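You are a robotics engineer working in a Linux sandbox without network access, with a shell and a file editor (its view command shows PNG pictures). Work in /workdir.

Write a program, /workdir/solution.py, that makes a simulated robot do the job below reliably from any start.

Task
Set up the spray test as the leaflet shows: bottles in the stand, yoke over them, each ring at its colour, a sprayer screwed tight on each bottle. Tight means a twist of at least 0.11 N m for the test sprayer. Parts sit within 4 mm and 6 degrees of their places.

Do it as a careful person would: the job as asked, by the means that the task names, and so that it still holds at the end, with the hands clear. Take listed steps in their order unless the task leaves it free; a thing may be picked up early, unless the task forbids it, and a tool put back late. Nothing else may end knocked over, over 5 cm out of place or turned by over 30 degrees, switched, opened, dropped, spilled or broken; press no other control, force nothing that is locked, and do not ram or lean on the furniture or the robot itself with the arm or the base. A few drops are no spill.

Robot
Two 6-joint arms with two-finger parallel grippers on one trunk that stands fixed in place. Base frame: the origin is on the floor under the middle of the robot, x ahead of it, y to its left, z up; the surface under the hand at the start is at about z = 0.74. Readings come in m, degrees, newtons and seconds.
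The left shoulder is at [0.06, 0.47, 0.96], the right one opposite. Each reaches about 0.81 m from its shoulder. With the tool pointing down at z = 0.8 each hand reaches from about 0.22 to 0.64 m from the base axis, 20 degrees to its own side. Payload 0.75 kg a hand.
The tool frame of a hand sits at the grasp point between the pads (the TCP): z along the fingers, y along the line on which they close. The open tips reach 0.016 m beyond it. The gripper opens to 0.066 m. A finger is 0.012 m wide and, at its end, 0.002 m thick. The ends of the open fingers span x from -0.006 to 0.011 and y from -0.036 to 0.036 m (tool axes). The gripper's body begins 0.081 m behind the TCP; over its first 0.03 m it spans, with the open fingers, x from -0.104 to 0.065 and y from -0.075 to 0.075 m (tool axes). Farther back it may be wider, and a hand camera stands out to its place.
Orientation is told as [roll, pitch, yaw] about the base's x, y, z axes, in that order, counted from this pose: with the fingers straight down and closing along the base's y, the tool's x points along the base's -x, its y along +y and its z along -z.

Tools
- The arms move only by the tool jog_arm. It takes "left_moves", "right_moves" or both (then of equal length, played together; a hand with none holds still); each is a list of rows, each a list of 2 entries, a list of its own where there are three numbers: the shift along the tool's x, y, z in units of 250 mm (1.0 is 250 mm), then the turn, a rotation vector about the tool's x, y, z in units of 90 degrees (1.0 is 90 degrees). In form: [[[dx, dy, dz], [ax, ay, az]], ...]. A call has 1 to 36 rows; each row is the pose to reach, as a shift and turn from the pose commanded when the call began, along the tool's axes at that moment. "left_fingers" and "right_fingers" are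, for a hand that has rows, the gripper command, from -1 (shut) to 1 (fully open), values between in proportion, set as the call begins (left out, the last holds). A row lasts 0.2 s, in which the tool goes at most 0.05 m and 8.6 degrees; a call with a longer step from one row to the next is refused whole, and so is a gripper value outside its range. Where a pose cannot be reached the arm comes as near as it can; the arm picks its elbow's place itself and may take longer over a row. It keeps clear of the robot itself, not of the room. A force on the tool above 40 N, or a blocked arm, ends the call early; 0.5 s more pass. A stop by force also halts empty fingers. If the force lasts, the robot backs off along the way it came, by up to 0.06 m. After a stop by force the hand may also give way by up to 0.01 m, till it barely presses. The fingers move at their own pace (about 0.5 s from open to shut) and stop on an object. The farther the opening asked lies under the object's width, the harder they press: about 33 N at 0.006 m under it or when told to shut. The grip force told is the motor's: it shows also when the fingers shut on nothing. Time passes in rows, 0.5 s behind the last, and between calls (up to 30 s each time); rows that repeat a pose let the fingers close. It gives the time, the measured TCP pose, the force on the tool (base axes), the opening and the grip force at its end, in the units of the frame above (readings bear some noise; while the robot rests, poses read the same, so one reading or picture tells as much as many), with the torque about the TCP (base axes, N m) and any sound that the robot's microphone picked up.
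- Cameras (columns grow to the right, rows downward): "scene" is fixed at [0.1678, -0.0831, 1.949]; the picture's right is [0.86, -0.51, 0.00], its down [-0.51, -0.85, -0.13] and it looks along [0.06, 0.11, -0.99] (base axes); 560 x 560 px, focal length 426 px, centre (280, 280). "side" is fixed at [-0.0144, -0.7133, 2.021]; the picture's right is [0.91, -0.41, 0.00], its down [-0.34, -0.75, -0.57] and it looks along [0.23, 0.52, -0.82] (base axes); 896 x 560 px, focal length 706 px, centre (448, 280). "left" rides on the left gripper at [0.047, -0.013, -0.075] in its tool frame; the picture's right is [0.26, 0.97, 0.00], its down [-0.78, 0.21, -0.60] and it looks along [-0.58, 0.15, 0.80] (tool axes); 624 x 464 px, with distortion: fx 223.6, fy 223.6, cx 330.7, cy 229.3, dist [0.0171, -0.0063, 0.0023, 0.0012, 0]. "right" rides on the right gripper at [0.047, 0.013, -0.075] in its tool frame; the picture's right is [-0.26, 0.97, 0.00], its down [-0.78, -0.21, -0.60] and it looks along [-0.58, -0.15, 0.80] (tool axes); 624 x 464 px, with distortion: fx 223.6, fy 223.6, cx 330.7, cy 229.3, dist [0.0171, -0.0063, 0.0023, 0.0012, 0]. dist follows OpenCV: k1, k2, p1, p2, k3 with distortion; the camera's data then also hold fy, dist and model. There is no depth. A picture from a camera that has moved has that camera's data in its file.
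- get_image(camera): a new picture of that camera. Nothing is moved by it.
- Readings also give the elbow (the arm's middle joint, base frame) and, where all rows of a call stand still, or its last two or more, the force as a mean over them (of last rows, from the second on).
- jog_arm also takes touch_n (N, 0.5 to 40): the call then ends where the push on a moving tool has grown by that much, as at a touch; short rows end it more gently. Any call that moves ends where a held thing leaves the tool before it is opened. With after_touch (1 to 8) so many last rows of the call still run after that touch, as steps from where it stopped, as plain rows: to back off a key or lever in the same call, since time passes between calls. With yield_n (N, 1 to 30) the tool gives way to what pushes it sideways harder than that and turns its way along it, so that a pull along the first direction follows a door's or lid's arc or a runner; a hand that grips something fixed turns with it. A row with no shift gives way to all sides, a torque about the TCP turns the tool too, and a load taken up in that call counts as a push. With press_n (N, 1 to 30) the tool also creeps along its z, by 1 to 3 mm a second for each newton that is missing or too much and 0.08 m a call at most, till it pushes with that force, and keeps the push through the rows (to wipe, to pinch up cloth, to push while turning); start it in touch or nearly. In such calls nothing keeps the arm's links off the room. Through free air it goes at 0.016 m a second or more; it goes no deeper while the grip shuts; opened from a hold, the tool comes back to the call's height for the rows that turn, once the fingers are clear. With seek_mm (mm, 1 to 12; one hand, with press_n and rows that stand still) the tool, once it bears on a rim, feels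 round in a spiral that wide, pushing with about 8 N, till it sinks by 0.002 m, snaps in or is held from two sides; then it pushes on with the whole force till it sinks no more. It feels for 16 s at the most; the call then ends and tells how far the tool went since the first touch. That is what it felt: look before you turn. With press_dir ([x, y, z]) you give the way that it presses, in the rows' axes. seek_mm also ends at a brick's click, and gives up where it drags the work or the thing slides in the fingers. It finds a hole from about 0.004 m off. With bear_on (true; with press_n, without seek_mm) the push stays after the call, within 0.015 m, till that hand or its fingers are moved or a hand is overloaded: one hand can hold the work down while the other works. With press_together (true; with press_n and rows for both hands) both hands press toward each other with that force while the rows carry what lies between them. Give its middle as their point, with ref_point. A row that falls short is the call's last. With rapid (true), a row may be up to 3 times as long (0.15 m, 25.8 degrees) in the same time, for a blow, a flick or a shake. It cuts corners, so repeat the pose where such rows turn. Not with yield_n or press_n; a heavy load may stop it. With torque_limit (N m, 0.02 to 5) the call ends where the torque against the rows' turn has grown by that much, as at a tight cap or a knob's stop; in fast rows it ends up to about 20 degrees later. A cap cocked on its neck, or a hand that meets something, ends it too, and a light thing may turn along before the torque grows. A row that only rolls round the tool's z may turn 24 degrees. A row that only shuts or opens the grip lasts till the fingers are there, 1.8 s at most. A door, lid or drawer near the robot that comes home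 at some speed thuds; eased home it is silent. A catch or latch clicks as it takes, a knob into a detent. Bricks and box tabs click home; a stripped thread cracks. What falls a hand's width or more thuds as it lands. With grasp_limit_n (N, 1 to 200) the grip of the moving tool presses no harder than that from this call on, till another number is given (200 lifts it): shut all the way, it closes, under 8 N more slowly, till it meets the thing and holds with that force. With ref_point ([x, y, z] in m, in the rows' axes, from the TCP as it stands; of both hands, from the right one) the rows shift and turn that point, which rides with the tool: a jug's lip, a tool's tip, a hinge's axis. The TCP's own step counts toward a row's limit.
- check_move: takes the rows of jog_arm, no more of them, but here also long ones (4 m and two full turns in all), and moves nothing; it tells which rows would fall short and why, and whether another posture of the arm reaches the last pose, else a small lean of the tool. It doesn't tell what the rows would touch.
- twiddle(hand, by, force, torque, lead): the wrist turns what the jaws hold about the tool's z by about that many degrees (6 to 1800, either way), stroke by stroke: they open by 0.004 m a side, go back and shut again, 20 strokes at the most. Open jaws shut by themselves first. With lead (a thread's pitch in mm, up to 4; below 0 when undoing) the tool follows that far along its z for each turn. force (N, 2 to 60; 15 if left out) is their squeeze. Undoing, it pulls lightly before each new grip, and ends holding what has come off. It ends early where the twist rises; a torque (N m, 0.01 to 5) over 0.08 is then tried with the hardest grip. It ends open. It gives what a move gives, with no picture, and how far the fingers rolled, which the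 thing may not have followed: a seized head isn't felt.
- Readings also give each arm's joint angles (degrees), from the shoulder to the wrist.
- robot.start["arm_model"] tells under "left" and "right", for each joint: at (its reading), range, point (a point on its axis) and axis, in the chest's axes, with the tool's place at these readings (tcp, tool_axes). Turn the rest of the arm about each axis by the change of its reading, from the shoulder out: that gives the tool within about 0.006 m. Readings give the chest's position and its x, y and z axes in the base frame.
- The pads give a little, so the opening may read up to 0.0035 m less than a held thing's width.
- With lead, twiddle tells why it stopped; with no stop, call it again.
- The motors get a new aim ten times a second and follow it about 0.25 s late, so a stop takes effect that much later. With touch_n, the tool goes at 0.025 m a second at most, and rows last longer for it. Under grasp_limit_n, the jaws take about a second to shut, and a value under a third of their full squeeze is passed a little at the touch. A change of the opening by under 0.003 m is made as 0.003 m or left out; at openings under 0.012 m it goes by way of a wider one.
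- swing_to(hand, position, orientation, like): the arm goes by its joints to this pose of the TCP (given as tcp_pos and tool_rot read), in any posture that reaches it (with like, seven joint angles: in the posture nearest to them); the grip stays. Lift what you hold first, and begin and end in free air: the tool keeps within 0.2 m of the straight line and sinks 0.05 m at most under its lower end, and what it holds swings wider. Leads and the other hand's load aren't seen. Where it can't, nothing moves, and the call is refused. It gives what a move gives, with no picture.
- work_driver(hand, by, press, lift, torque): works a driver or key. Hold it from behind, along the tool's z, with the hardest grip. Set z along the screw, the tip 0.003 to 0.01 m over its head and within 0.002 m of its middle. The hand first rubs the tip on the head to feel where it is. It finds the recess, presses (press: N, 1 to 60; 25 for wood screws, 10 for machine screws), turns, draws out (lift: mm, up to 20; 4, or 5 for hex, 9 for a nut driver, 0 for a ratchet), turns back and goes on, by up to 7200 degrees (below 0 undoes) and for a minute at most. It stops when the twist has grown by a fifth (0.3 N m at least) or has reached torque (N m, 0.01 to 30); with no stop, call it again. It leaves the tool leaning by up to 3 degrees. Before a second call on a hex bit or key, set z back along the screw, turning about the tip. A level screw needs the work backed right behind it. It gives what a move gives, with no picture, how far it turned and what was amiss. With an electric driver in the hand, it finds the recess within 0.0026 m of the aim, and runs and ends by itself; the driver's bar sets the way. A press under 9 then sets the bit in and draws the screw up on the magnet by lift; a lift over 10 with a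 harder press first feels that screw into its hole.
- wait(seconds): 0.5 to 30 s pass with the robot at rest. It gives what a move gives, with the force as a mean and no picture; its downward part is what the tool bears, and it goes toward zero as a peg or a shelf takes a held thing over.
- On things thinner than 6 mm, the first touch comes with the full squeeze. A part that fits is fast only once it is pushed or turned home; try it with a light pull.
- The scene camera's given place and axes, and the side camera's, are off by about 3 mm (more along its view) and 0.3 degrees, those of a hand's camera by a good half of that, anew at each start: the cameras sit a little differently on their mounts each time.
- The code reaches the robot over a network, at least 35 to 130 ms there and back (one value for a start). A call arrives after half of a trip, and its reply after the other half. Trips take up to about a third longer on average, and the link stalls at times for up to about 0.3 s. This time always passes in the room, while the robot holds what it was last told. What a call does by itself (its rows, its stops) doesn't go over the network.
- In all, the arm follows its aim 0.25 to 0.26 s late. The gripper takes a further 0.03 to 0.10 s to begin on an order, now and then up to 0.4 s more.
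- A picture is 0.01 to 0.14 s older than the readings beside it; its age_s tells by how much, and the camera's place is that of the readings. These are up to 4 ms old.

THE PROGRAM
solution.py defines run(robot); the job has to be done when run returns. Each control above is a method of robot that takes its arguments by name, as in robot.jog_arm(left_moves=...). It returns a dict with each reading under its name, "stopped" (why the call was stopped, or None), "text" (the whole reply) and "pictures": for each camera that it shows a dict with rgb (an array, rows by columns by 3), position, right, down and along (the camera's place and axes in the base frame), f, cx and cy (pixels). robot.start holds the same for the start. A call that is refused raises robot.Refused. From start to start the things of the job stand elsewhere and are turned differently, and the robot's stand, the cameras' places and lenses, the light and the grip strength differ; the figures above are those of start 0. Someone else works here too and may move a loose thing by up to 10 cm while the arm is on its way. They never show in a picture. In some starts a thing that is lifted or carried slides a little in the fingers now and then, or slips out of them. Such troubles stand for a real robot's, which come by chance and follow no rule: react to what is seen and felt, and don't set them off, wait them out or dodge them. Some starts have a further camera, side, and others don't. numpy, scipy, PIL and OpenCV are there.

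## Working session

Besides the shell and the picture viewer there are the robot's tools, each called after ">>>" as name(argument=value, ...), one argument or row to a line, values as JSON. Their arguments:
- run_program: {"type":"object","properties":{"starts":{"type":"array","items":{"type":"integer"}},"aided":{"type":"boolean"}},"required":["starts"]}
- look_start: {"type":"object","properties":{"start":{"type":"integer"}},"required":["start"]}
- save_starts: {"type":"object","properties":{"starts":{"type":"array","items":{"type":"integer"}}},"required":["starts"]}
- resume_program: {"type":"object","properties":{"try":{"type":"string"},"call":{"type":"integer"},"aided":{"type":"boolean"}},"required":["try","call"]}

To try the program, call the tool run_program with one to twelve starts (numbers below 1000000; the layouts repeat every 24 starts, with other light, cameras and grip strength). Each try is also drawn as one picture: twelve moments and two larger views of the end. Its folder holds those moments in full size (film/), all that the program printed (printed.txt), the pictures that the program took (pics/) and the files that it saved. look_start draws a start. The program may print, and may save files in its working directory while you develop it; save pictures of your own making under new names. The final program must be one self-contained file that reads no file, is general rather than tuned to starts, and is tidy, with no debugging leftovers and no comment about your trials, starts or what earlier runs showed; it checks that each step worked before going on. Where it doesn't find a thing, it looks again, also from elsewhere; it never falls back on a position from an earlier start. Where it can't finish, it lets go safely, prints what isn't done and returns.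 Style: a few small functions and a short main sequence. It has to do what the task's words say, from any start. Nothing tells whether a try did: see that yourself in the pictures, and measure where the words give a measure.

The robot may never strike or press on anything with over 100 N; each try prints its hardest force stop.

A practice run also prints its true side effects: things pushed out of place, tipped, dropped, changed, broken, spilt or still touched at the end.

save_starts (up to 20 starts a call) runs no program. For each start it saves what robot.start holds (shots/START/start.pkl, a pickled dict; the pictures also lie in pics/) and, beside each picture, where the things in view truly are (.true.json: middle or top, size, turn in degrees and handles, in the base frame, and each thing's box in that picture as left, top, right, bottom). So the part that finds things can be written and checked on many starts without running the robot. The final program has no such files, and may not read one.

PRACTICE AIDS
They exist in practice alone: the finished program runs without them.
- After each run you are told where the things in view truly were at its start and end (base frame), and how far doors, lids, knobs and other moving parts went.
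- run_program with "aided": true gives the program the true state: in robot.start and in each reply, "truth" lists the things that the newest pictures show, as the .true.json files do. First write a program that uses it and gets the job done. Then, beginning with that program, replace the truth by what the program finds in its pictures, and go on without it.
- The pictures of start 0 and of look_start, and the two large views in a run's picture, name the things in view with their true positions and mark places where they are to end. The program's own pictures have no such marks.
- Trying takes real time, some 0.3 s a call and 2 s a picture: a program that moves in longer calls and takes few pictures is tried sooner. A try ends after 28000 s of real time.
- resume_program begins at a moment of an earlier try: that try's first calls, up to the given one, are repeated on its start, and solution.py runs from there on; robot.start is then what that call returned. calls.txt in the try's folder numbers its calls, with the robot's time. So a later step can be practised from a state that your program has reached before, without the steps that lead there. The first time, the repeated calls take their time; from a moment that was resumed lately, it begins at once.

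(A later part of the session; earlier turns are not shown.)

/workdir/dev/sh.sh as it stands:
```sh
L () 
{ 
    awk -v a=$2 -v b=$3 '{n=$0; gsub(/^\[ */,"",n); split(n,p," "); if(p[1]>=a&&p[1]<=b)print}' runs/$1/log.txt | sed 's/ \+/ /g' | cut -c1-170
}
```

```bash
cd /workdir; cat src/c_vision.py src/f_find.py
```

```text
from b_shapes import *


# ---------------------------------------------------------------- pictures

# Bounds on log(red / green), log(green / blue) and log brightness, each counted from the table top's.
COLOURS = {'purple': ((-0.12, -3, -3), (0.12, -0.42, 1)), 'blue': ((-2, -3, -3), (-0.13, -0.36, 1)),
           'green': ((-3, -0.05, -3), (-0.22, 2, 1)), 'red': ((0.18, -0.4, -3), (3, 0.2, 1)),
           'yellow': ((-0.15, 0.2, -3), (0.22, 3, 1)), 'pale': ((-0.11, -0.18, -0.7), (-0.015, -0.05, 1)),
           'white': ((-0.13, -0.36, -0.7), (-0.03, -0.14, 1)), 'grey': ((-0.17, -0.32, -0.5), (-0.06, -0.15, 0.15)),
           'dark': ((-0.17, -0.32, -3), (-0.03, -0.1, -0.42))}
DULL = ('pale', 'white', 'grey', 'dark')
FAR = 9999


class Thing:
    def __init__(self, name, shape, place=None):
        self.name, self.shape, self.pose, self.last, self.share = name, shape, place, place, 0.0
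        self.turned, self.tight = 0.0, False
        self.spots, self.shunts = np.zeros((0, 4, 4)), 0

    def points(self):
        return carry(self.pose, self.shape.points)

    def middle(self):
        return carry(self.pose, self.shape.middle)

    def forget(self):
        if self.pose is not None:
            self.pose, self.last = None, self.pose


def cast(faces, points):
    """For points in a camera's frame, the share of the way to each at which the first face is met."""
    faces = faces[np.linalg.det(faces) < -1e-16]
    if not len(faces):
        return np.full(len(points), np.inf)
    planes, nearness = np.float32(inv(faces).transpose(2, 1, 0)), []
    for batch in np.array_split(np.float32(points), len(points) * len(faces) // 200000 + 1):
        a, b, c = batch @ planes
        nearness.append(np.where(np.minimum(np.minimum(a, b), c) >= 0, a + b + c, 0).max(1))
    return 1 / np.concatenate(nearness).clip(1e-9)


def camera_pose(picture):
    axes = np.transpose([picture[k] for k in ('right', 'down', 'along')])
    return pose(picture['position'], Rotation.from_matrix(axes).as_matrix())


@lru_cache(8)
def edge_tensor(view):
    """Products of the changes in lightness and colour along both axes, taken in linear light, where blur does not shift an edge."""
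    light = cv2.GaussianBlur(cv2.cvtColor(np.float32(np.linspace(0, 1, 256) ** 2.2)[view.rgb], cv2.COLOR_RGB2XYZ), (0, 0), 0.65)
    gain = (cv2.GaussianBlur(light, (0, 0), 3) + 0.008) ** (-2 / 3) / 3
    to_lab = np.float32([[0, 116, 0], [763, -750, 0], [0, 300, -292]])
    gx, gy = (cv2.transform(cv2.Scharr(light, -1, *d, scale=1 / 32) * gain, to_lab) for d in ((1, 0), (0, 1)))
    return cv2.merge([cv2.transform(a * b, np.ones((1, 3))) for a, b in ((gx, gx), (gx, gy), (gy, gy))])


class View:
    """A picture, the place it was taken from, and the parts of the robot that stand in it."""

    def __init__(self, picture, place, table=None):
        self.pose, self.screens = place, []
        self.f, self.centre = picture['f'], np.array([picture['cx'], picture['cy']]) - 0.5
        self.rgb = picture['rgb']
        self.size = np.array(self.rgb.shape[1::-1])
        if picture.get('dist') is not None:
            K = np.array([[self.f, 0, self.centre[0]], [0, self.f, self.centre[1]], [0, 0, 1]])
            maps = cv2.initUndistortRectifyMap(K, np.array(picture['dist']), None, K, self.size, cv2.CV_32FC2)
            self.rgb = cv2.remap(self.rgb, *maps, cv2.INTER_CUBIC, borderMode=cv2.BORDER_REPLICATE)
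        soft = cv2.GaussianBlur(self.rgb.astype(np.float32), (0, 0), 0.65)[::2, ::2]
        r, g, b = np.log(soft + 6).transpose(2, 0, 1)
        self.tint = np.float16([r - g, g - b, (r + g + b) / 3]).transpose(1, 2, 0)
        self.glare = soft.min(2) > 238
        self.table = self.table_tint() if table is None else table
        self.depths = {}

    def table_tint(self):
        x, y = grid(np.arange(0.25, 0.7, 0.01), np.arange(-0.5, 0.5, 0.01))
        pixels = self.pixels(self.local(np.c_[x, y, TABLE + 0 * x]))
        tint = np.float32(self.tint[tuple((pixels[self.inside(pixels)] / 2).astype(int).T[::-1])])
        warm = (tint[:, 1] > np.percentile(tint[:, 1], 90) - 0.06) & (tint[:, 2] > np.percentile(tint[:, 2], 90) - 0.5)
        return np.median(tint[warm], 0)

    def local(self, points):
        return carry(inv(self.pose), points)

    def pixels(self, local):
        return local[..., :2] * (self.f / np.maximum(local[..., 2:], 1e-4)) + self.centre

    def rays(self, pixels):
        return np.c_[(pixels - self.centre) / self.f, np.ones(len(pixels))]

    def inside(self, pixels, border=5):
        return np.all((pixels > border) & (pixels < self.size - 1 - border), -1)

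    def hidden(self, points, things, slack=0.003):
        """Which points lie behind one of these things or a part of the robot."""
        local = self.local(points)
        distance = norm(local, axis=1)
        hidden = np.zeros(len(points), bool)
        for thing in [*self.screens, *things]:
            M = inv(self.pose) @ thing.pose
            middle, radius = carry(M, thing.shape.middle), thing.shape.radius
            near = ~hidden & (norm(np.cross(local, middle), axis=1) < radius * distance) & (norm(middle) - radius < distance)
            if near.any():
                hidden[near] = cast(carry(M, thing.shape.faces), local[near]) < 1 - slack / distance[near]
        return hidden

    def depth(self, thing):
        """Window of the half-size picture that a thing takes up, and its depth there in mm."""
        M = inv(self.pose) @ thing.pose
        if id(thing) not in self.depths or np.abs(self.depths[id(thing)][0] - M).max() > 1e-3:
            depth = np.full(self.tint.shape[:2], FAR, np.uint16)
            for faces in (carry(M, faces) for faces in thing.shape.solids):
                pixels = self.pixels(faces.reshape(-1, 3)) / 2
                (u0, v0), (u1, v1) = np.clip([pixels.min(0), pixels.max(0) + 2], 0, depth.shape[::-1]).astype(int)
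                if faces[..., 2].max() > 0 and u1 > u0 and v1 > v0:
                    v, u = grid(np.arange(v0, v1), np.arange(u0, u1))
                    depth[v, u] = np.minimum(depth[v, u], 1000 * cast(faces, self.rays(np.c_[u, v] * 2.0)))
            u, v, w, h = cv2.boundingRect((depth < FAR).astype(np.uint8))
            self.depths[id(thing)] = M, np.s_[v:v + h, u:u + w], depth[v:v + h, u:u + w].copy()
        return self.depths[id(thing)][1:]

    def evidence(self, colours, known):
        """Maps of how far each pixel speaks for each colour (%), leaving aside what the known things explain, and of their depth."""
        maps, tint = [], np.float32(self.tint - self.table)
        for colour in colours:
            low, high = np.float32(COLOURS[colour])
            margin = np.minimum(tint - low, high - tint) / np.float32([0.02, 0.03, 0.15] if colour in DULL else [0.05, 0.1, 0.2])
            maps.append(np.where(self.glare & (colour in ('pale', 'white')), 0.6, margin.min(2).clip(-0.6, 1)))
        nearest = np.full(self.tint.shape[:2], FAR, np.uint16)
        explained = np.zeros(np.shape(maps), np.uint8)
        for thing in [*self.screens, *known]:
            window, depth = self.depth(thing)
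            nearest[window] = np.minimum(nearest[window], depth)
            for colour, mask in zip(colours, explained):
                if colour in DULL or colour in thing.shape.palette or thing.shape is LEAFLET:
                    mask[window] |= depth < FAR
        maps = np.where([cv2.dilate(mask, None) for mask in explained], np.minimum(maps, 0.2), maps)
        return np.int8(100 * maps), nearest

    def edges(self, thing, others, most=350, framed=True):
        """Points and directions of the thing's edges that can be seen from here, in its own frame."""
        p, along, first, second, sharp = thing.shape.edges.transpose(1, 0, 2)
        sight = carry(inv(thing.pose), self.pose[:3, 3]) - p
        first, second = (first * sight).sum(1) > 0, (second * sight).sum(1) > 0
        k = np.flatnonzero((first != second) | (first & (sharp[:, 0] > 0)))[:3 * most]
        k = k[np.abs((unit(sight[k]) * along[k]).sum(1)) < 0.97]
        k = k[self.inside(self.pixels(self.local(carry(thing.pose, p[k]))))] if framed else k
        k = k[~self.hidden(carry(thing.pose, p[k]), [thing, *others])][:most]
        return p[k], along[k]

    def across(self, place, points, along):
        """Pixels of edge points, the direction across each edge, and how a shift in the room moves it that way."""
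        local = self.local(carry(place, points))
        pixels = self.pixels(local)
        d = unit(self.pixels(self.local(carry(place, points + 1e-4 * along))) - pixels)
        n = np.c_[-d[:, 1], d[:, 0]]
        z = local[:, 2:].clip(1e-3)
        return pixels, n, (np.c_[n, -(n * local[:, :2] / z).sum(1)] * self.f / z) @ self.pose[:3, :3].T

    def match(self, pixels, n, reach):
        """How far along n the likeliest edge of the picture lies from each pixel, and how clear it is (0 to 1)."""
        s = np.arange(-np.ceil(2.5 * reach + 1), np.ceil(2.5 * reach + 1) + 0.1, 0.5)
        samples = (pixels[:, None] + s[:, None] * n[:, None]).astype(np.float32)
        xx, xy, yy = cv2.remap(edge_tensor(self), samples, None, cv2.INTER_CUBIC).transpose(2, 0, 1)
        square = (xx * n[:, :1] ** 2 + 2 * xy * n[:, :1] * n[:, 1:] + yy * n[:, 1:] ** 2).clip(0)
        g = np.sqrt(square)
        clear = (g - np.sqrt((xx + yy - square).clip(0)) - 0.3).clip(0)
        clear = (clear / (clear + 1.5))[:, 1:-1] * (g[:, 1:-1] >= np.maximum(g[:, :-2], g[:, 2:]))
        i, k = np.arange(len(n)), (clear * np.exp(-0.5 * (s[1:-1] / reach) ** 2)).argmax(1)
        a, b, c = g[i, k], g[i, k + 1], g[i, k + 2]
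        return s[k + 1] + 0.25 * (a - c) / np.minimum(a - 2 * b + c, -1e-6) * (clear[i, k] > 0), clear[i, k]

    def pull(self, place, edges, reach):
        """How a thing's pose would have to change to fit the picture: Jacobian, misses and weights."""
        pixels, n, lever = self.across(place, *edges)
        return np.c_[lever, np.cross(edges[0] @ place[:3, :3].T, lever)], *self.match(pixels, n, reach)


# ---------------------------------------------------------------- fitting shapes to pictures

def spread(mm, degrees):
    """Uncertainty of a pose: mm along and degrees about three axes, each one number or three."""
    return np.r_[np.broadcast_to(mm, 3) / 1000, rad(np.broadcast_to(degrees, 3))]


FREE = spread(30, 30)
STANDING = spread((30, 30, 0.3), (0.2, 0.2, 30))


class Fit:
    """Moves a thing till its edges lie on those in the views, keeping within doubt (told in a frame) of where it was.
    It may begin from another pose than that."""

    def __init__(self, thing, views, others, doubt=FREE, frame=None, reaches=(4, 3, 2, 1.5, 1, 1), begin=None):
        start, root = thing.pose, np.eye(6)
        if frame is not None:
            root[:3, 3:] = np.cross(np.eye(3), start[:3, 3] - frame[:3, 3])
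            root = np.kron(np.eye(2), frame[:3, :3].T) @ root
        prior = root.T / doubt ** 2 @ root
        thing.pose = self.pose = start if begin is None else begin
        self.share, self.count, self.merit, self.information = 0.0, 0, 0.0, np.zeros((6, 6))
        for k, reach in enumerate(reaches):
            if k % 2 == 0:
                seen = [(view, edges) for view in views for edges in [view.edges(thing, others)] if len(edges[0]) > 8]
            if not seen:
                return
            J, miss, clear = (np.concatenate(a) for a in zip(*(view.pull(thing.pose, edges, reach) for view, edges in seen)))
            step, offset = np.zeros(6), gap(start, thing.pose)
            for _ in range(4):
                weighted = J.T * clear / 4 / (1 + ((miss - J @ step) / reach) ** 2) ** 2
                step = np.linalg.solve(weighted @ J + prior, weighted @ miss - prior @ offset)
            thing.pose = self.pose = nudge(thing.pose, step)
        found = (clear > 0.2) & (np.abs(miss - J @ step) < np.maximum(0.9, 0.0006 * norm(J[:, :3], axis=1)))
        self.share, self.count, self.information = found.mean(), len(found), weighted @ J
        self.merit = found.sum() / (len(found) + 20) - 0.004 * (offset + step) @ prior @ (offset + step)


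def scattered(place, doubt, frame, n):
    """Random poses within doubt (told in a frame) of a place."""
    return frame @ nudge(pose(), rng.normal(size=(n, 6)) * doubt) @ inv(frame) @ place


def likeliest(shape, place, view, others, doubt, frame):
    """The best fit of a shape to one view within doubt of a place. Unless the first one is plain, many more are tried."""
    best = Fit(Thing('', shape, place), [view], others, doubt, frame, (5, 4, 3, 2, 1.5, 1.5))
    for k, begin in enumerate(scattered(place, doubt, frame, 50)):
        if best.count < 70 or best.share > (0.82 if k < 20 else 0.68):
            break
        fit = Fit(Thing('', shape, place), [view], others, doubt, frame, (12, 8, 6, 4, 3, 2, 1.5, 1.5), begin)
        best = fit if fit.merit > best.merit + 0.01 else best
    return best


class Search:
    """Finds a shape in several views by its colours."""

    def __init__(self, shape, views, known):
        self.shape, self.views, self.known = shape, views, known
        self.maps = [view.evidence(shape.palette, known) for view in views]

    def votes(self, points, colours):
        """Sum over the views of what speaks for these colours at these points, and the number of views that see each."""
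        total, count = np.zeros((2, *points.shape[:-1]), np.float32)
        for view, (maps, nearest) in zip(self.views, self.maps):
            M = np.float32(np.array([[view.f / 2, 0, view.centre[0] / 2 + 0.5], [0, view.f / 2, view.centre[1] / 2 + 0.5], [0, 0, 1]])
                           @ inv(view.pose)[:3])
            u, v, z = (M[:, :3] @ np.float32(points).reshape(-1, 3).T + M[:, 3:]).reshape(3, *total.shape)
            z = np.maximum(z, 1e-3)
            u, v, (h, w) = u / z, v / z, nearest.shape
            seen = (u > 0) & (u < w) & (v > 0) & (v < h)
            index = (v.astype(np.int32) * w + u.astype(np.int32)) * seen
            seen &= 1000 * z - 4.5 < nearest.take(index)
            total += maps.take(index + colours * (h * w)) * seen
            count += seen
        return total / 100, count

    def score(self, poses):
        points, colours = self.shape.probes
        batches = np.array_split(poses, len(poses) // 500 + 1)
        return np.concatenate([self.votes(carry(M, points), colours)[0].mean(1) for M in batches])

    def agreement(self, place):
        """Mean evidence for the shape at this place (-0.6 to 1), and from how many views it is seen on average."""
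        total, count = self.votes(carry(place, self.shape.probes[0]), self.shape.probes[1])
        return total.sum() / max(count.sum(), 1), count.mean()

    def climb(self, poses, doubt, keep=5):
        """The best few of these poses, each improved by ever smaller random steps."""
        points, best = self.shape.probes[0], []
        ranked = poses[np.argsort(-self.score(poses))[:300]]
        while len(ranked) and len(best) < keep:
            best.append(ranked[0] @ pose(self.shape.middle))
            ranked = ranked[norm(carry(ranked, points) - carry(ranked[0], points), axis=2).mean(1) > 0.4 * self.shape.radius]
        best = np.array(best)
        for size in np.geomspace(1, 0.12, 9):
            steps = rng.normal(0, size, (len(best), 70, 6)) * doubt
            steps[:, 0] = 0
            tries = nudge(np.repeat(best, 70, 0), steps.reshape(-1, 6))
            scores = self.score(tries @ pose(-self.shape.middle)).reshape(-1, 70)
            best = tries[scores.argmax(1) + 70 * np.arange(len(best))]
        return best @ pose(-self.shape.middle)

    def best(self, poses, doubt, frame=None):
        """The one of these poses that fits best by edges and colours once it is fitted, as a thing."""
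        found = []
        for place in poses:
            thing = Thing('', self.shape, place)
            thing.share = Fit(thing, self.views, self.known, doubt, frame, (5, 4, 3, 2, 1.5, 1)).share
            found.append((thing, thing.share + 0.3 * self.agreement(thing.pose)[0]))
        return max(found, key=lambda row: row[1])[0]


class OutlineSearch(Search):
    """Finds a large shape by its edges, too; from the typical pose it shows about the same ones."""

    def __init__(self, shape, views, known, typical):
        super().__init__(shape, views, known)
        self.fields = []
        for view in views:
            xx, xy, yy = edge_tensor(view).transpose(2, 0, 1)
            field = cv2.GaussianBlur(np.dstack([xx - yy, 2 * xy]) / (xx + yy + 9)[..., None], (0, 0), 1.8)
            self.fields.append((field.view(np.complex64)[..., 0], *view.edges(Thing('', shape, typical), [], 110, False)))

    def score(self, poses):
        total = 0.15 * super().score(poses)
        for view, (field, points, along) in zip(self.views, self.fields):
            for batch in np.array_split(np.arange(len(poses)), len(poses) // 500 + 1):
                a, b = (view.pixels(view.local(carry(poses[batch], p))) for p in (points, points + 0.001 * along))
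                u, v = np.moveaxis(np.clip(a + 0.5, 0, view.size - 1).astype(int), 2, 0)
                total[batch] -= ((field[v, u] * (unit(b - a) @ [1, -1j]) ** 2).real * view.inside(a)).sum(1) / 110
        return total
from e_cell import *


# ---------------------------------------------------------------- finding the parts

SIDEWAYS = turn(0, np.pi / 2)
RESTS = {BOTTLE: [pose(), SIDEWAYS], SPRAYER: [pose(), SIDEWAYS, inv(SIDEWAYS)]}
SURE = 0.55  # share of a part's edges that has to be found


def anchors(cell, search, colour):
    """The points over the table that have this colour of the shape's in most views, with their scores."""
    found = [np.zeros((0, 3))]
    for view, (maps, _) in zip(search.views, search.maps):
        rays = view.rays(np.argwhere(maps[colour] > 40)[:, ::-1] * 2.0) @ view.pose[:3, :3].T
        rays = rays[rays[:, 2] < -0.1]
        rays, eye = rays / rays[:, 2:], view.pose[:3, 3]
        rays = rng.permutation(rays[cell.over_table(eye + rays * (TABLE + 0.03 - eye[2]), -0.04)])[:50]
        found.append((eye + rays[:, None] * (TABLE + np.arange(0.004, 0.19, 0.004) - eye[2])[:, None]).reshape(-1, 3))
    points = np.concatenate(found)
    points = points[cell.over_table(points, -0.02)]
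    total, seen = search.votes(points, colour)
    score, best = total / (seen + 2), []
    while len(best) < 12 and len(score) and score.max() > 0.2:
        best.append((score.max(), points[score.argmax()], colour))
        score[norm(points - best[-1][1], axis=1) < np.clip(0.5 * search.shape.radius, 0.02, 0.04)] = -1
    return best


def guesses(shape, anchor, colour, n, tilts):
    """Poses that bring some point of that colour to the anchor, tilted about so much from a way that the shape rests."""
    rests = np.array(RESTS.get(shape, [pose()]))
    M = turn(2, rng.uniform(-np.pi, np.pi, n)) @ rests[rng.integers(len(rests), size=n)]
    M = nudge(M, np.c_[np.zeros((n, 3)), rng.normal(size=(n, 3)) * rng.choice(tilts, (n, 1))])
    return pose(anchor) @ M @ pose(-rng.choice(shape.points[shape.colours == shape.palette[colour]], n))


def lowest(shape, poses):
    return (poses[..., 2, :3] @ shape.corners.T).min(-1) + poses[..., 2, 3]


def match_at(search, anchor, colour):
    """The best fit of a shape at an anchor. It is tried resting on the table, then at any height, then at any tilt."""
    shape, best = search.shape, Thing('', search.shape, pose(anchor))
    rounds = [(800, [0], spread((5, 5, 0), (0, 0, 8))), (800, [0], spread(5, (0, 0, 8)))] + 6 * [(4000, [0.15, 0.5, 2], spread(6, 10))]
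    for n, tilts, steps in rounds:
        poses = guesses(shape, anchor, colour, n, tilts)
        if not steps[2]:
            poses[:, 2, 3] += TABLE - lowest(shape, poses)
        poses = poses[lowest(shape, poses) > TABLE - 0.008]
        if len(poses) and best.share < 0.66:
            found = [search.best(search.climb(poses, steps, 4), FREE)]
            if shape is BOTTLE:
                found.append(search.best(found[0].pose @ turn(2, rad([-30, 30])), FREE))
            if 0.3 < found[0].share < 0.6:
                found.append(search.best(scattered(found[0].pose, spread(5, 6), pose(found[0].middle()), 8), FREE))
            best = max([best, *found], key=lambda thing: thing.share)
    return best


def credible(search, thing):
    """Whether edges and colours in several views speak for a thing, and it is not one of the known ones."""
    agreement, seen = search.agreement(thing.pose)
    note('   credible?', thing.middle(), 'share %.2f agreement %.2f views %.1f' % (thing.share, agreement, seen))
    twins = [other.points() for other in search.known if other.shape is thing.shape]
    if twins and np.mean(cKDTree(np.concatenate(twins)).query(thing.points())[0] < 0.004) > 0.3:
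        return False
    return seen > 1.4 and thing.share > (0.4 if thing.shape in RINGS.values() and agreement > 0.55 else max(SURE, 0.74 - agreement))


def best_views(views, point, count):
    """The views that see a point nearest and from the most different directions."""
    views = [view for view in views if view.inside(view.pixels(view.local(point)), 20) and not view.hidden(point[None], [])[0]]
    sights, chosen = np.array([view.pose[:3, 3] - point for view in views]).reshape(-1, 3), []
    merit = np.array([view.f for view in views]) / norm(sights, axis=1).clip(0.25)
    for _ in range(min(count, len(views))):
        chosen.append(merit.argmax())
        merit *= norm(unit(sights) - unit(sights[chosen[-1]]), axis=1).clip(0, 0.6) + 1e-3
        merit[chosen] = -1
    return [views[k] for k in chosen]


def discover(cell, part, barren):
    """Looks for a part all over the table in the present views. barren gathers the anchors that led to nothing."""
    shape, known = part.shape, cell.things()
    search = Search(shape, cell.views, known)
    keys = [k for k, colour in enumerate(shape.palette) if colour not in DULL] or [0]
    for _, anchor, colour in sorted((row for k in keys for row in anchors(cell, search, k)), key=lambda row: -row[0]):
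        views = best_views(cell.views, anchor, 7)
        if len(barren) < 10 and len(views) > 1 and all(norm(anchor - point) > 0.012 for point in barren):
            near = Search(shape, views, known)
            thing = match_at(near, anchor, colour)
            note(part.name, 'anchor', anchor)
            if credible(near, thing):
                part.pose, part.share = thing.pose, thing.share
                return refine(cell, part, views)
            barren.append(anchor)


def refine(cell, part, views):
    """Fits a part anew; one that lies about flat on the table is taken to do so exactly."""
    others = cell.things([part])
    part.share = Fit(part, views, others, spread(4, 6), reaches=(2, 1.5, 1, 1)).share
    if part.shape in RINGS.values() and lean(part.pose) > np.pi / 2:
        part.pose = part.pose @ shift(z=0.01) @ turn(0, np.pi)
    if part.shape is not SPRAYER and lean(part.pose) < 0.004 / part.shape.radius and abs(part.pose[2, 3] - TABLE) < 0.004:
        part.pose = shift(*part.pose[:2, 3], TABLE) @ turn(2, heading(part.pose))
        part.share = Fit(part, views, others, STANDING, reaches=(1.5, 1)).share


def missing(cell):
    return [part for part in cell.parts if part.pose is None]


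def discover_all(cell):
    barren = {}
    for part in missing(cell):
        discover(cell, part, barren.setdefault(part.shape, []))


def list_parts():
    return ([Thing('yoke', YOKE)] + [Thing('bottle', BOTTLE) for _ in LANES] + [Thing('sprayer', SPRAYER) for _ in LANES]
            + [Thing(f'{colour} ring', shape) for colour, shape in RINGS.items()])
```

```bash
cd /workdir; export OMP_NUM_THREADS=1 OPENBLAS_NUM_THREADS=1; (FZ=--drops python dev/freeze.py 031_start34 deliver 706 > tmp/fz34.txt 2>&1 &) ; python - <<'E'
import re,glob,numpy as np
tot=0
for f in sorted(glob.glob('runs/0[23][0-9]_start*/log.txt')):
    if int(f[5:8])<27: continue
    for l in open(f):
        m=re.search(r'\[\s*(\d+).*inspect (.*) share (\S+) count (\d+) width (\S+) slid \[(.*)\]',l)
        if m and not ('start37' in f and int(m[1])>400):
            v=np.array(m[6].split(),float); tot+=1
            if np.abs(v[3:]).max()>11 or np.abs(v[:3]).max()>7: print(f[5:17],m[1],m[2],m[3],m[4],m[5],v)
print(tot)
E
grep -n -B6 -A6 "48" runs/031_start52/log.txt | grep -n "stopped\|!!" | head; grep -E '===|SETBACK|setback|INJ|!!' runs/031_start52/log.txt | sed 's/ \+/ /g' | cut -c1-150;
```

```text
028_start28/ 207 blue ring 0.87 97 35.6 [  3.67  -0.39  -3.18  -0.38 -13.17   0.42]
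028_start41/ 317 yoke 0.96 208 19.2 [  3.83  -0.32  -2.64  -3.07 -15.12  -0.89]
031_start34/ 706 sprayer 0.77 217 30.0 [ -3.7   -0.27  -1.94   2.94   0.81 -11.99]
031_start34/ 779 sprayer 0.65 95 30.0 [ 11.15   1.48  12.99  18.99 -73.76 -17.49]
031_start34/ 781 sprayer 0.66 100 30.0 [-11.58  -4.25  20.59   0.29   0.03  -4.18]
031_start39/ 186 bottle 0.75 80 20.9 [ 3.67  0.04 -7.58 -0.82 -0.54 -0.87]
031_start53/ 207 bottle 0.87 140 21.1 [  6.35   0.52  -7.63   0.08 -16.72  -0.33]
031_start53/ 355 sprayer 0.82 317 30.7 [  8.63  -3.29   6.29 -12.96 -17.84  -0.43]
1177
70:181-[ 279  579]    !! INJECTED drop green ring [ 0.39 -0.3   0.87]
96:230-[ 349  721]    !! INJECTED drop yellow ring [ 0.37 -0.14  0.86]
145:374:[ 534 1100]    !! call 534 stops so far: 1, the hardest at 48 N
146:375:[ 534 1100]    !! call 534 stopped in row 2 (right hand): the force on the tool passed its limit at 48 N (the readings are from after the stop); the commanded pose is now the measured one
147:376:[ 534 1100]    !! call 534 stopped stopped in row 2 (right hand): the force on the tool passed its limit at 48 N (the readings are from after the stop); the commanded pose is now the measured one
148:377:[ 534 1100] SETBACK the right arm was stopped: stopped in row 2 (right hand): the force on the tool passed its limit at 48 N (the readings are from after the stop); the commanded pose is now the measured one
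237:536:[ 722 1488]    !! INJECTED drop sprayer [ 0.49 -0.26  0.91]
[ 71 166] === move bottle red left grip 0 cost 1.0 tilt 15/15 [0.33 0.35 0.8 ] [0.49 0.03 0.75]
[ 91 214] === move bottle blue left grip 0 cost 0.7 tilt 0/0 [0.31 0.27 0.8 ] [0.49 0.14 0.75]
[ 110 249] === move bottle yellow left grip 0 cost 0.8 tilt 0/0 [0.35 0.47 0.8 ] [0.38 0.03 0.75]
[ 119 265] !! INJECTED drop bottle [0.43 0.4 0.87]
[ 122 269] setback injected: the held thing left the tool
[ 123 270] SETBACK injected: the held thing left the tool
[ 136 297] === move bottle yellow left grip 0 cost 0.8 tilt 0/0 [0.39 0.57 0.8 ] [0.38 0.03 0.75]
[ 156 334] === move bottle green left grip 0 cost 3.8 tilt 33/60 [0.47 0.35 0.77] [0.38 0.14 0.75]
[ 177 374] === move yoke None left grip 0 cost 0.7 tilt 0/0 [0.5 0.37 0.76] [0.44 0.09 0.83]
[ 189 398] !! INJECTED drop yoke [0.53 0.24 0.93]
[ 192 402] setback injected: the held thing left the tool
[ 193 403] SETBACK injected: the held thing left the tool
[ 205 427] === move yoke None left grip 0 cost 0.8 tilt 11/0 [0.54 0.28 0.78] [0.44 0.09 0.83]
[ 225 466] === move blue ring blue left grip 0 cost 4.1 tilt 38/38 [ 0.34 -0.16 0.75] [0.49 0.14 0.84]
[ 246 508] === move red ring red right grip 0 cost 1.9 tilt 30/30 [ 0.29 -0.05 0.75] [0.49 0.03 0.84]
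[ 268 556] === move green ring green right grip 0 cost 2.2 tilt 38/38 [ 0.34 -0.43 0.75] [0.38 0.14 0.84]
[ 279 579] !! INJECTED drop green ring [ 0.39 -0.3 0.87]
[ 282 584] setback injected: the held thing left the tool
[ 283 584] SETBACK injected: the held thing left the tool
[ 297 615] === move green ring green right grip 0 cost 2.1 tilt 39/38 [ 0.39 -0.29 0.77] [0.38 0.14 0.84]
[ 318 656] === move sprayer ASIDE right grip 1 cost 6.8 tilt 9/10 [ 0.29 -0.2 0.77] [ 0.32 -0.08 0.76]
[ 339 702] === move yellow ring yellow right grip 0 cost 1.7 tilt 10/10 [ 0.28 -0.24 0.74] [0.38 0.03 0.84]
[ 349 721] !! INJECTED drop yellow ring [ 0.37 -0.14 0.86]
[ 352 725] setback injected: the held thing left the tool
[ 353 726] SETBACK injected: the held thing left the tool
[ 366 752] === move yellow ring yellow right grip 0 cost 1.8 tilt 10/10 [ 0.37 -0.13 0.74] [0.38 0.03 0.84]
[ 387 792] === move sprayer blue left grip 1 cost 3.8 tilt 26/70 [ 0.34 -0.15 0.76] [0.49 0.14 0.86]
[ 450 926] === move sprayer red right grip 2 cost 4.6 tilt 3/90 [ 0.36 -0.34 0.76] [0.49 0.03 0.86]
[ 462 958] !! INJECTED drop sprayer [ 0.27 -0.26 0.85]
[ 465 962] setback injected: the held thing left the tool
[ 466 963] SETBACK injected: the held thing left the tool
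[ 479 990] === move sprayer red right grip 2 cost 4.3 tilt 34/90 [ 0.25 -0.24 0.77] [0.49 0.03 0.86]
[ 483 1001] SETBACK the sprayer is not where it should be
[ 496 1033] === move sprayer red right grip 1 cost 4.3 tilt 26/70 [ 0.25 -0.24 0.76] [0.49 0.03 0.86]
[ 534 1100] !! call 534 stops so far: 1, the hardest at 48 N
[ 534 1100] !! call 534 stopped in row 2 (right hand): the force on the tool passed its limit at 48 N (the readings are from after the stop); the comm
[ 534 1100] !! call 534 stopped stopped in row 2 (right hand): the force on the tool passed its limit at 48 N (the readings are from after the stop); 
[ 534 1100] SETBACK the right arm was stopped: stopped in row 2 (right hand): the force on the tool passed its limit at 48 N (the readings are from af
[ 587 1207] === move sprayer green right grip 4 cost 8.7 tilt 28/35 [ 0.47 -0.25 0.77] [ 0.3 -0.4 0.76]
[ 610 1260] === move sprayer green right grip 1 cost 3.1 tilt 35/60 [ 0.31 -0.41 0.76] [0.38 0.14 0.86]
[ 690 1422] === move sprayer yellow right grip 4 cost 22.5 tilt 36/20 [ 0.53 -0.06 0.76] [ 0.59 -0.4 0.76]
[ 711 1468] === move sprayer yellow right grip 1 cost 2.9 tilt 19/80 [ 0.61 -0.39 0.76] [0.38 0.03 0.86]
[ 722 1488] !! INJECTED drop sprayer [ 0.49 -0.26 0.91]
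[ 725 1492] setback injected: the held thing left the tool
[ 726 1493] SETBACK injected: the held thing left the tool
[ 740 1524] === move sprayer yellow right grip 1 cost 7.1 tilt 38/40 [ 0.42 -0.17 0.77] [ 0.34 -0.4 0.76]
[ 763 1574] === move sprayer yellow right grip 1 cost 3.0 tilt 12/80 [ 0.3 -0.37 0.76] [0.38 0.03 0.86]
```

```bash
cd /workdir; export OMP_NUM_THREADS=1 OPENBLAS_NUM_THREADS=1; . dev/sh.sh; L 031_start52 505 587 | grep -v drift | cut -c1-150 | head -70; cat src/i_screw.py; grep -E '===|SETBACK|setback|INJ|!!|credible|recall|anchor' runs/031_start53/log.txt | sed 's/ \+/ /g' | cut -c1-130 | awk '/not to be seen/{f=1} {a[NR]=$0} END{for(i=1;i<=NR;i++) if(a[i]~/not to be seen/){s=i; break} for(i=s-14;i<=s+32;i++)print a[i]}'
```

```text
[ 505 1050] inspect sprayer share 0.83 count 212 width 30.2 slid [-0.35 -0.52 -0.8 2.23 -0.75 0.29]
[ 505 1050] deliver goal cost 4.1 [0.49 0.03 0.86]
[ 509 1061] inspect sprayer share 0.80 count 212 width 30.2 slid [-0.21 0.07 0.27 0.13 -0.27 -0.03]
[ 509 1061] offset [-0.72 -0.13 -0.25] to mend [-0.08 -1.43 -1.79] [-0.41 0.26 0.08]
[ 511 1065] feel miss [-0.35 0.37 0.55] [0.19 0.11 0.13] force [ 1.1 -0.6 -0.5]
[ 512 1067] feel miss [-0.11 -0.06 0.32] [ 0.07 0.2 -0.07] force [-4.6 -2. -0.8]
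[ 513 1069] feel miss [0.2 0.41 0.72] [ 0.12 -0.09 0.03] force [ 2.7 1.4 -0.2]
[ 514 1071] feel miss [-0.68 -0.65 -4.46] [-0.38 0.61 -0.15] force [-3. -1.7 -0.6]
[ 515 1073] feel miss [-0.03 -0.08 -0.23] [-0.15 0.12 -0.12] force [-1.8 -1.4 -0.3]
[ 515 1073] lowered 0 [-0.75 -0.22 15.5 ] [-0.15 0.12 -0.12]
[ 516 1073] inspect sprayer share 0.77 count 149 width 30.2 slid [ 0.17 0.02 -0.41 -0.4 0.69 -0.32]
[ 516 1073] offset [-1.13 0.29 -0.28] to mend [0.02 0.32 0.14] [ 0.85 0.31 -0.46]
[ 518 1077] feel miss [0.82 0.87 8.33] [ 0.65 -0.45 -0.04] force [-1.9 -1.8 2.6]
[ 518 1077] peck [-0.03 1.3 0. ] short 8.3
[ 520 1080] feel miss [0.38 1.19 8.22] [ 0.66 -0.27 0.03] force [-2. -2.6 4.2]
[ 520 1080] peck [-0.95 -1.08 0. ] short 8.2
[ 522 1084] feel miss [1.49 1.09 8.33] [ 0.65 -0.71 -0.04] force [-0.2 -0.6 0.7]
[ 522 1084] peck [1.57 0.17 0. ] short 8.3
[ 524 1087] feel miss [1.21 1.63 8.15] [ 0.67 -0.21 -0.18] force [0.9 0. 1.4]
[ 525 1087] inspect sprayer share 0.67 count 128 width 30.2 slid [-0.6 -0.04 0.18 0.62 0.96 1.29]
[ 525 1087] lowered 1 [1.46 3.05 8.32] [-0.54 0.43 -1.14]
[ 527 1090] inspect sprayer share 0.72 count 147 width 30.2 slid [ 0.37 -0.03 -0.06 -0.79 0.28 -1.2 ]
[ 527 1090] offset [-0.38 0.57 -0.28] to mend [-2.39 -2.21 0.05] [0.62 0.72 0.1 ]
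[ 529 1094] feel miss [ 1.1 -0.01 2.42] [ 0.14 -0.13 -0.1 ] force [ 3.9 2. -1. ]
[ 530 1094] inspect sprayer share 0.69 count 124 width 30.2 slid [-0.5 -0.11 0.13 -0.18 0.1 0.15]
[ 530 1094] lowered 1 [0.54 1.65 2.51] [-0.06 -0.07 0.03]
[ 533 1099] locate sprayer share 0.80 count 189 [-0.47 -0.17 0.14] [-0.33 0.77 -1.47]
[ 533 1099] crank left tilt 32 yaw 171 idle 9 steps 109
[ 534 1100] !! call 534 stops so far: 1, the hardest at 48 N
[ 534 1100] !! call 534 stopped in row 2 (right hand): the force on the tool passed its limit at 48 N (the readings are from after the stop); the comm
[ 534 1100] !! call 534 stopped stopped in row 2 (right hand): the force on the tool passed its limit at 48 N (the readings are from after the stop); 
[ 534 1100] SETBACK the right arm was stopped: stopped in row 2 (right hand): the force on the tool passed its limit at 48 N (the readings are from af
[ 536 1105] crank left tilt 32 yaw 171 idle 9 steps 109
[ 540 1122] feel miss [ 3.55 1.41 -0.31] [-0.01 -0.17 0.17] force [ 1.3 -1.2 0.8]
[ 541 1124] feel miss [ 2.82 1.23 -0.53] [ 0.2 -0.3 0.29] force [-1.6 0.7 -0.5]
[ 542 1126] feel miss [ 2.35 1.27 -0.39] [ 0.17 -0.22 -0.01] force [-2.1 1.3 -0.2]
[ 543 1128] crank 5 lag -1.3 push 2.0 z -1.7 [-1.6 1.2 -0.4]
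[ 544 1130] crank 10 lag 1.0 push 0.6 z -1.8 [-1.9 -0.5 -0.4]
[ 545 1132] crank 15 lag 3.1 push 2.5 z 2.1 [-2.5 2.2 -0.8]
[ 546 1134] crank 20 lag 9.3 push 2.5 z 1.0 [0.9 2.3 0.7]
[ 547 1136] crank 25 lag 16.6 push 3.5 z 1.5 [4.5 0.7 2.1]
[ 548 1138] crank 30 lag 8.8 push 3.1 z 1.5 [ 5.5 -5. 3.1]
[ 549 1140] crank 35 lag 10.0 push 6.0 z 4.9 [ 5.9 -2.6 2.6]
[ 550 1142] crank 40 lag 3.3 push 2.8 z 3.5 [ 1.8 -2.7 1.8]
[ 551 1144] crank 45 lag 2.0 push -0.2 z -1.0 [-0.5 -0.1 0.2]
[ 552 1146] crank 50 lag -0.3 push 2.1 z -3.1 [ 0.5 -2. 0.1]
[ 553 1148] crank 55 lag -0.9 push 0.5 z -2.9 [-1.9 -0.1 -0.8]
[ 554 1150] crank 60 lag -2.7 push -0.0 z -1.9 [ 2.7 -2. 0.5]
[ 555 1152] crank 65 lag -3.8 push 0.5 z -1.9 [-1.2 1.1 -1.9]
[ 556 1154] crank 70 lag -4.6 push -0.8 z -2.5 [ 0.8 0.1 -0.4]
[ 557 1156] crank 75 lag -1.5 push 0.4 z -2.1 [-0.2 0.5 -0.3]
[ 558 1158] crank 80 lag 0.7 push 4.0 z -1.6 [-1.9 3.7 -0.7]
[ 559 1160] crank 85 lag 2.0 push -0.2 z 1.3 [1.1 0.2 1.1]
[ 560 1162] crank 90 lag 6.0 push 2.4 z 1.0 [ 0.4 2.4 -0.2]
[ 561 1164] crank 92 lag 9.1 push 3.2 z 1.0 [-0.2 3.4 -0.7]
[ 562 1165] crank 94 lag 11.5 push 3.7 z 1.2 [0.2 4. 0. ]
[ 563 1167] crank 96 lag 14.3 push 1.5 z 1.5 [ 4.5 -1.5 -0.4]
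[ 564 1168] crank 98 lag 16.8 push 3.1 z 2.0 [ 5.3 -1.1 0.8]
[ 565 1170] crank 100 lag 20.8 push 5.0 z 2.2 [5.9 0.1 0.7]
[ 566 1172] crank 102 lag 23.0 push 7.9 z 3.6 [ 9. -0.8 4.1]
[ 570 1177] cranked 102 True share 0.87 gone 430 turned 430 lean 1.6 [ 1.41 -0.36 -4.79]
[ 570 1177] crank left tilt 24 yaw 101 idle 6 steps 25
[ 573 1184] feel miss [ 1.78 1.52 -0.28] [ 0.12 -0.21 -0.04] force [-2. 1.3 -1.3]
[ 574 1186] feel miss [ 2.08 0.9 -2.95] [ 0.16 -0.06 -0.06] force [ 0.8 -0.4 -1.6]
[ 575 1188] feel miss [ 1.74 2.04 -0.14] [ 0.19 -0.12 0.08] force [-3.4 3.4 -0.3]
[ 576 1189] crank 2 lag -3.8 push 0.7 z -3.8 [-1.7 0.2 -0.6]
[ 577 1191] crank 4 lag -4.3 push 0.4 z -1.8 [-0.1 -0.4 -0.1]
[ 578 1193] crank 6 lag -2.2 push 1.3 z -1.5 [-0.2 -1.8 -0.3]
[ 579 1195] crank 8 lag 2.3 push 3.3 z -0.8 [-2.7 -2. -0.7]
[ 580 1196] crank 10 lag 5.2 push 3.6 z -1.0 [-3. -2.5 -0.1]
from h_move import *


# ---------------------------------------------------------------- screwing a sprayer tight

THREAD = rad(452)  # from where a sprayer is set on to its hard stop; it is tight in the last 20 degrees
NOTCH, LIFT_OFF = rad(5), 0.04
# Where the shut fingers push the head round: direction of that end from the nozzle, radius and height of their circle,
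# the notches behind it at which they come down and at which they meet it, and a cost.
LEVERS = ((0, 0.039, 0.164, 11, 5, 0.0), (0, 0.039, 0.164, 17, 5, 0.2), (np.pi, 0.03, 0.172, 18, 9, 0.6))


class Stroke:
    """Tool poses, a notch apart, in which the fingers go clockwise round a sprayer; after idle of them it turns along."""

    def __init__(self, arm, tools, idle):
        self.arm, self.tools, self.idle = arm, tools, idle


def strokes(arm, sprayer, lever):
    """The longest stroke that an arm can reach for each way of holding the hand, with its cost."""
    end, radius, height, behind, meet, cost = lever
    hands = (around(np.arange(0, 50, 8))[:, None] @ turn(2, rad([0, 90, 180, 270]))).reshape(-1, 4, 4)
    hands = hands @ shift(z=0.012 / -hands[:, 2, 2] - 0.016)
    wanted = int(max(THREAD - sprayer.turned, rad(20)) / NOTCH) + 15
    angles = heading(sprayer.pose) + end - NOTCH * np.arange(-behind, wanted - meet)
    circle = shift(*sprayer.pose[:2, 3], TABLE + height) @ shift(radius * np.cos(angles), radius * np.sin(angles))
    tools, balls = circle[::4] @ hands[:, None], gripper_balls(0.001)[len(BODY_BALLS):]
    x, y, z = np.moveaxis(carry(tools, balls[:, :3]) - sprayer.pose[:3, 3], -1, 0)
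    over_head = (np.hypot((np.hypot(x, y) - 0.013).clip(0), (z - 0.058).clip(0)) - balls[:, 3]).min(2) > -0.001
    q = arm.solve(tools)
    smooth = np.abs(np.diff(q, axis=1, prepend=q[:, :1])).max(2) < 0.4
    strains = np.maximum(strain(q), strain(arm.solve(shift(z=LIFT_OFF) @ tools)))
    strains = np.maximum.accumulate(np.where(over_head & smooth, strains, np.inf), 1)
    gains = 4 * np.arange(q.shape[1]) - behind + meet
    costs = cost + 1.5 * (np.pi - lean(hands))[:, None] + strains + np.where(gains < 8, np.inf, 5 * (1 - gains / gains[-1]))
    costs[:, -1] -= 1 - 2 * cost
    for hand, row in zip(hands, costs):
        if row.min() < np.inf:
            yield row.min(), Stroke(arm, circle[:4 * row.argmin() + 1] @ hand, behind - meet)


def plan_stroke(cell, sprayer):
    balls, rooms = gripper_balls(0.001), {arm: (cell.room(arm, [sprayer], True), cell.room(arm, alone=True)) for arm in cell.arms}
    options = [option for arm in cell.arms for lever in LEVERS for option in strokes(arm, sprayer, lever)]
    for _, stroke in sorted(options, key=lambda option: option[0]):
        arm, tools = stroke.arm, stroke.tools
        q, down = arm.solve(tools), arm.solve(shift(z=np.linspace(0, LIFT_OFF, 4)) @ tools[0])
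        if not np.isnan(np.r_[q, down]).any() and rooms[arm][1].clearance(down, balls).min() > 0.002:
            if rooms[arm][0].clearance(q[:73:4], balls).min() > 0.002:
                return stroke
    raise Setback('no hand can turn the sprayer')


def crank(arm, tools, free):
    """Goes through the poses till the sprayer holds the fingers back; the first free ones in longer strides.
    Gives the last pose's index and whether it was held back."""
    k, lags, push = 0, {0: 0.0}, 0.0
    while k < len(tools) - 1:
        stop = min(k + (5 if k < free else 2 if push < 5 else 1), len(tools) - 1)
        arm.follow(arm.solve(tools[k + 1:stop + 1]), 0.008, 0.0)
        k, way = stop, unit(tools[stop, :3, 3] - tools[stop - 1, :3, 3])
        lags[k], push = -arm.miss()[:3] @ way, -arm.force @ way
        stalled = lags[k] - np.interp(k - 3, list(lags), list(lags.values())) > 0.006
        note('   crank', k, 'lag %.1f push %.1f z %.1f' % (lags[k] * 1000, push, arm.miss()[2] * 1000), arm.force)
        if lags[k] > (0.006 if push > 13 else 0.013 if stalled else 0.022):
            return k, True
    return k, False


def tighten(cell, sprayer):
    """Turns a seated sprayer by one stroke. It is tight where it has held the fingers back and a picture shows it at its stop."""
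    stroke, before = plan_stroke(cell, sprayer), sprayer.pose
    arm, tools = stroke.arm, stroke.tools
    note('crank', arm.side, 'tilt %.0f' % (180 - deg(lean(tools[0]))), 'yaw %.0f idle %d steps %d' % (deg(heading(before)), stroke.idle, len(tools)))
    cell.go(arm, arm.solve(shift(z=LIFT_OFF) @ tools[0]))
    arm.grip(0)
    cell.views = []
    sprayer.forget()
    if arm.feel(tools[0]):
        raise Setback('the fingers do not get beside the sprayer')
    k, held = crank(arm, tools, stroke.idle + (THREAD - sprayer.turned) / NOTCH - 12)
    slack = int(norm(arm.miss()[:3]) / 0.003)
    arm.follow(arm.solve(tools[max(k - 2 - slack, 0):k][::-1]), 0.008, 0.0)
    arm.line(shift(z=LIFT_OFF) @ arm.tool(arm.goal), 0.01)
    arm.grip(OPEN)
    view, gone = cell.picture(arm), NOTCH * (k - stroke.idle - slack)
    search = OutlineSearch(SPRAYER, [view], cell.things(), before @ turn(2, -gone))
    poses = shift(*before[:2, 3], TABLE + 0.113) @ turn(2, rad(np.arange(0, 360, 3)))
    seen = search.best(search.climb(poses, spread(1, (1, 1, 3)), 3), spread(2, (2, 2, 10)))
    turned = gone + wrap(heading(before) - heading(seen.pose) - gone)
    note('cranked', k, held, 'share %.2f gone %.0f turned %.0f lean %.1f' % (seen.share, deg(gone), deg(turned), deg(lean(seen.pose))), (seen.pose[:3, 3] - before[:3, 3]) * 1000)
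    show('cranked', view, [seen], cell.things())
    sprayer.turned += turned if seen.share > 0.4 else gone
    if seen.share < 0.4:
        raise Setback('the sprayer is not to be seen after turning it')
    sprayer.pose = seen.pose
    at_stop = abs(sprayer.turned - THREAD) < rad(9) or abs(turned) < rad(5)
    sprayer.tight = held and at_stop and abs(gone - turned) < rad(25)
    if not sprayer.tight and (turned < rad(10) or sprayer.turned > THREAD + np.pi):
        raise Setback('the sprayer does not come tight')
[ 376 836] credible? [ 0.4 -0.41 0.81] share 0.63 agreement 0.60 views 5.0
[ 376 836] === move yellow ring yellow right grip 0 cost 1.5 tilt 0/0 [ 0.4 -0.35 0.75] [ 0.44 -0.18 0.84]
[ 398 880] === move sprayer blue right grip 0 cost 1.3 tilt 30/30 [ 0.52 -0.45 0.84] [ 0.55 -0.07 0.86]
[ 462 999] === move sprayer red right grip 1 cost 6.2 tilt 50/40 [ 0.4 -0.41 0.81] [ 0.37 -0.47 0.76]
[ 484 1049] === move sprayer red right grip 1 cost 2.9 tilt 35/60 [ 0.36 -0.48 0.76] [ 0.55 -0.18 0.86]
[ 561 1199] === move sprayer green right grip 2 cost 6.9 tilt 11/0 [ 0.47 -0.54 0.76] [ 0.38 -0.62 0.76]
[ 583 1245] === move sprayer green right grip 1 cost 2.7 tilt 11/80 [ 0.37 -0.6 0.76] [ 0.44 -0.07 0.86]
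[ 593 1263] !! INJECTED drop sprayer [ 0.43 -0.62 0.87]
[ 596 1267] setback injected: the held thing left the tool
[ 597 1268] SETBACK injected: the held thing left the tool
[ 610 1294] recall sprayer
[ 647 1382] recall sprayer
[ 682 1462] recall sprayer
[ 717 1546] recall sprayer
[ 717 1546] SETBACK not to be seen: sprayer
[ 717 1546] === move sprayer green right grip 4 cost 8.0 tilt 19/20 [ 0.54 -0.29 0.76] [ 0.36 -0.6 0.76]
[ 737 1587] === move sprayer green right grip 1 cost 2.8 tilt 11/80 [ 0.39 -0.6 0.76] [ 0.44 -0.07 0.86]
[ 833 1794] sprayer anchor [ 0.48 -0.08 0.85]
[ 833 1794] credible? [ 0.44 -0.07 0.84] share 0.71 agreement 0.12 views 3.0
[ 833 1794] sprayer anchor [ 0.48 -0.08 0.89]
[ 833 1794] credible? [ 0.44 -0.07 0.84] share 0.76 agreement 0.12 views 2.7
[ 892 1928] sprayer anchor [ 0.47 -0.06 0.84]
[ 892 1928] credible? [ 0.55 -0.13 0.81] share 0.60 agreement -0.60 views 0.3
[ 892 1928] SETBACK not to be seen: sprayer
[ 894 1928] sprayer anchor [ 0.47 -0.06 0.84]
[ 894 1928] credible? [ 0.5 -0.06 0.83] share 0.36 agreement -0.57 views 0.9
[ 924 2013] sprayer anchor [ 0.47 -0.06 0.84]
[ 924 2013] credible? [ 0.51 -0.08 0.83] share 0.42 agreement -0.09 views 0.1
[ 924 2013] sprayer anchor [ 0.32 -0.74 0.83]
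[ 924 2013] credible? [ 0.27 -0.75 0.75] share 0.75 agreement 0.60 views 4.8
[ 924 2013] === move sprayer yellow right grip 1 cost 3.0 tilt 10/80 [ 0.27 -0.75 0.75] [ 0.44 -0.18 0.86]
```

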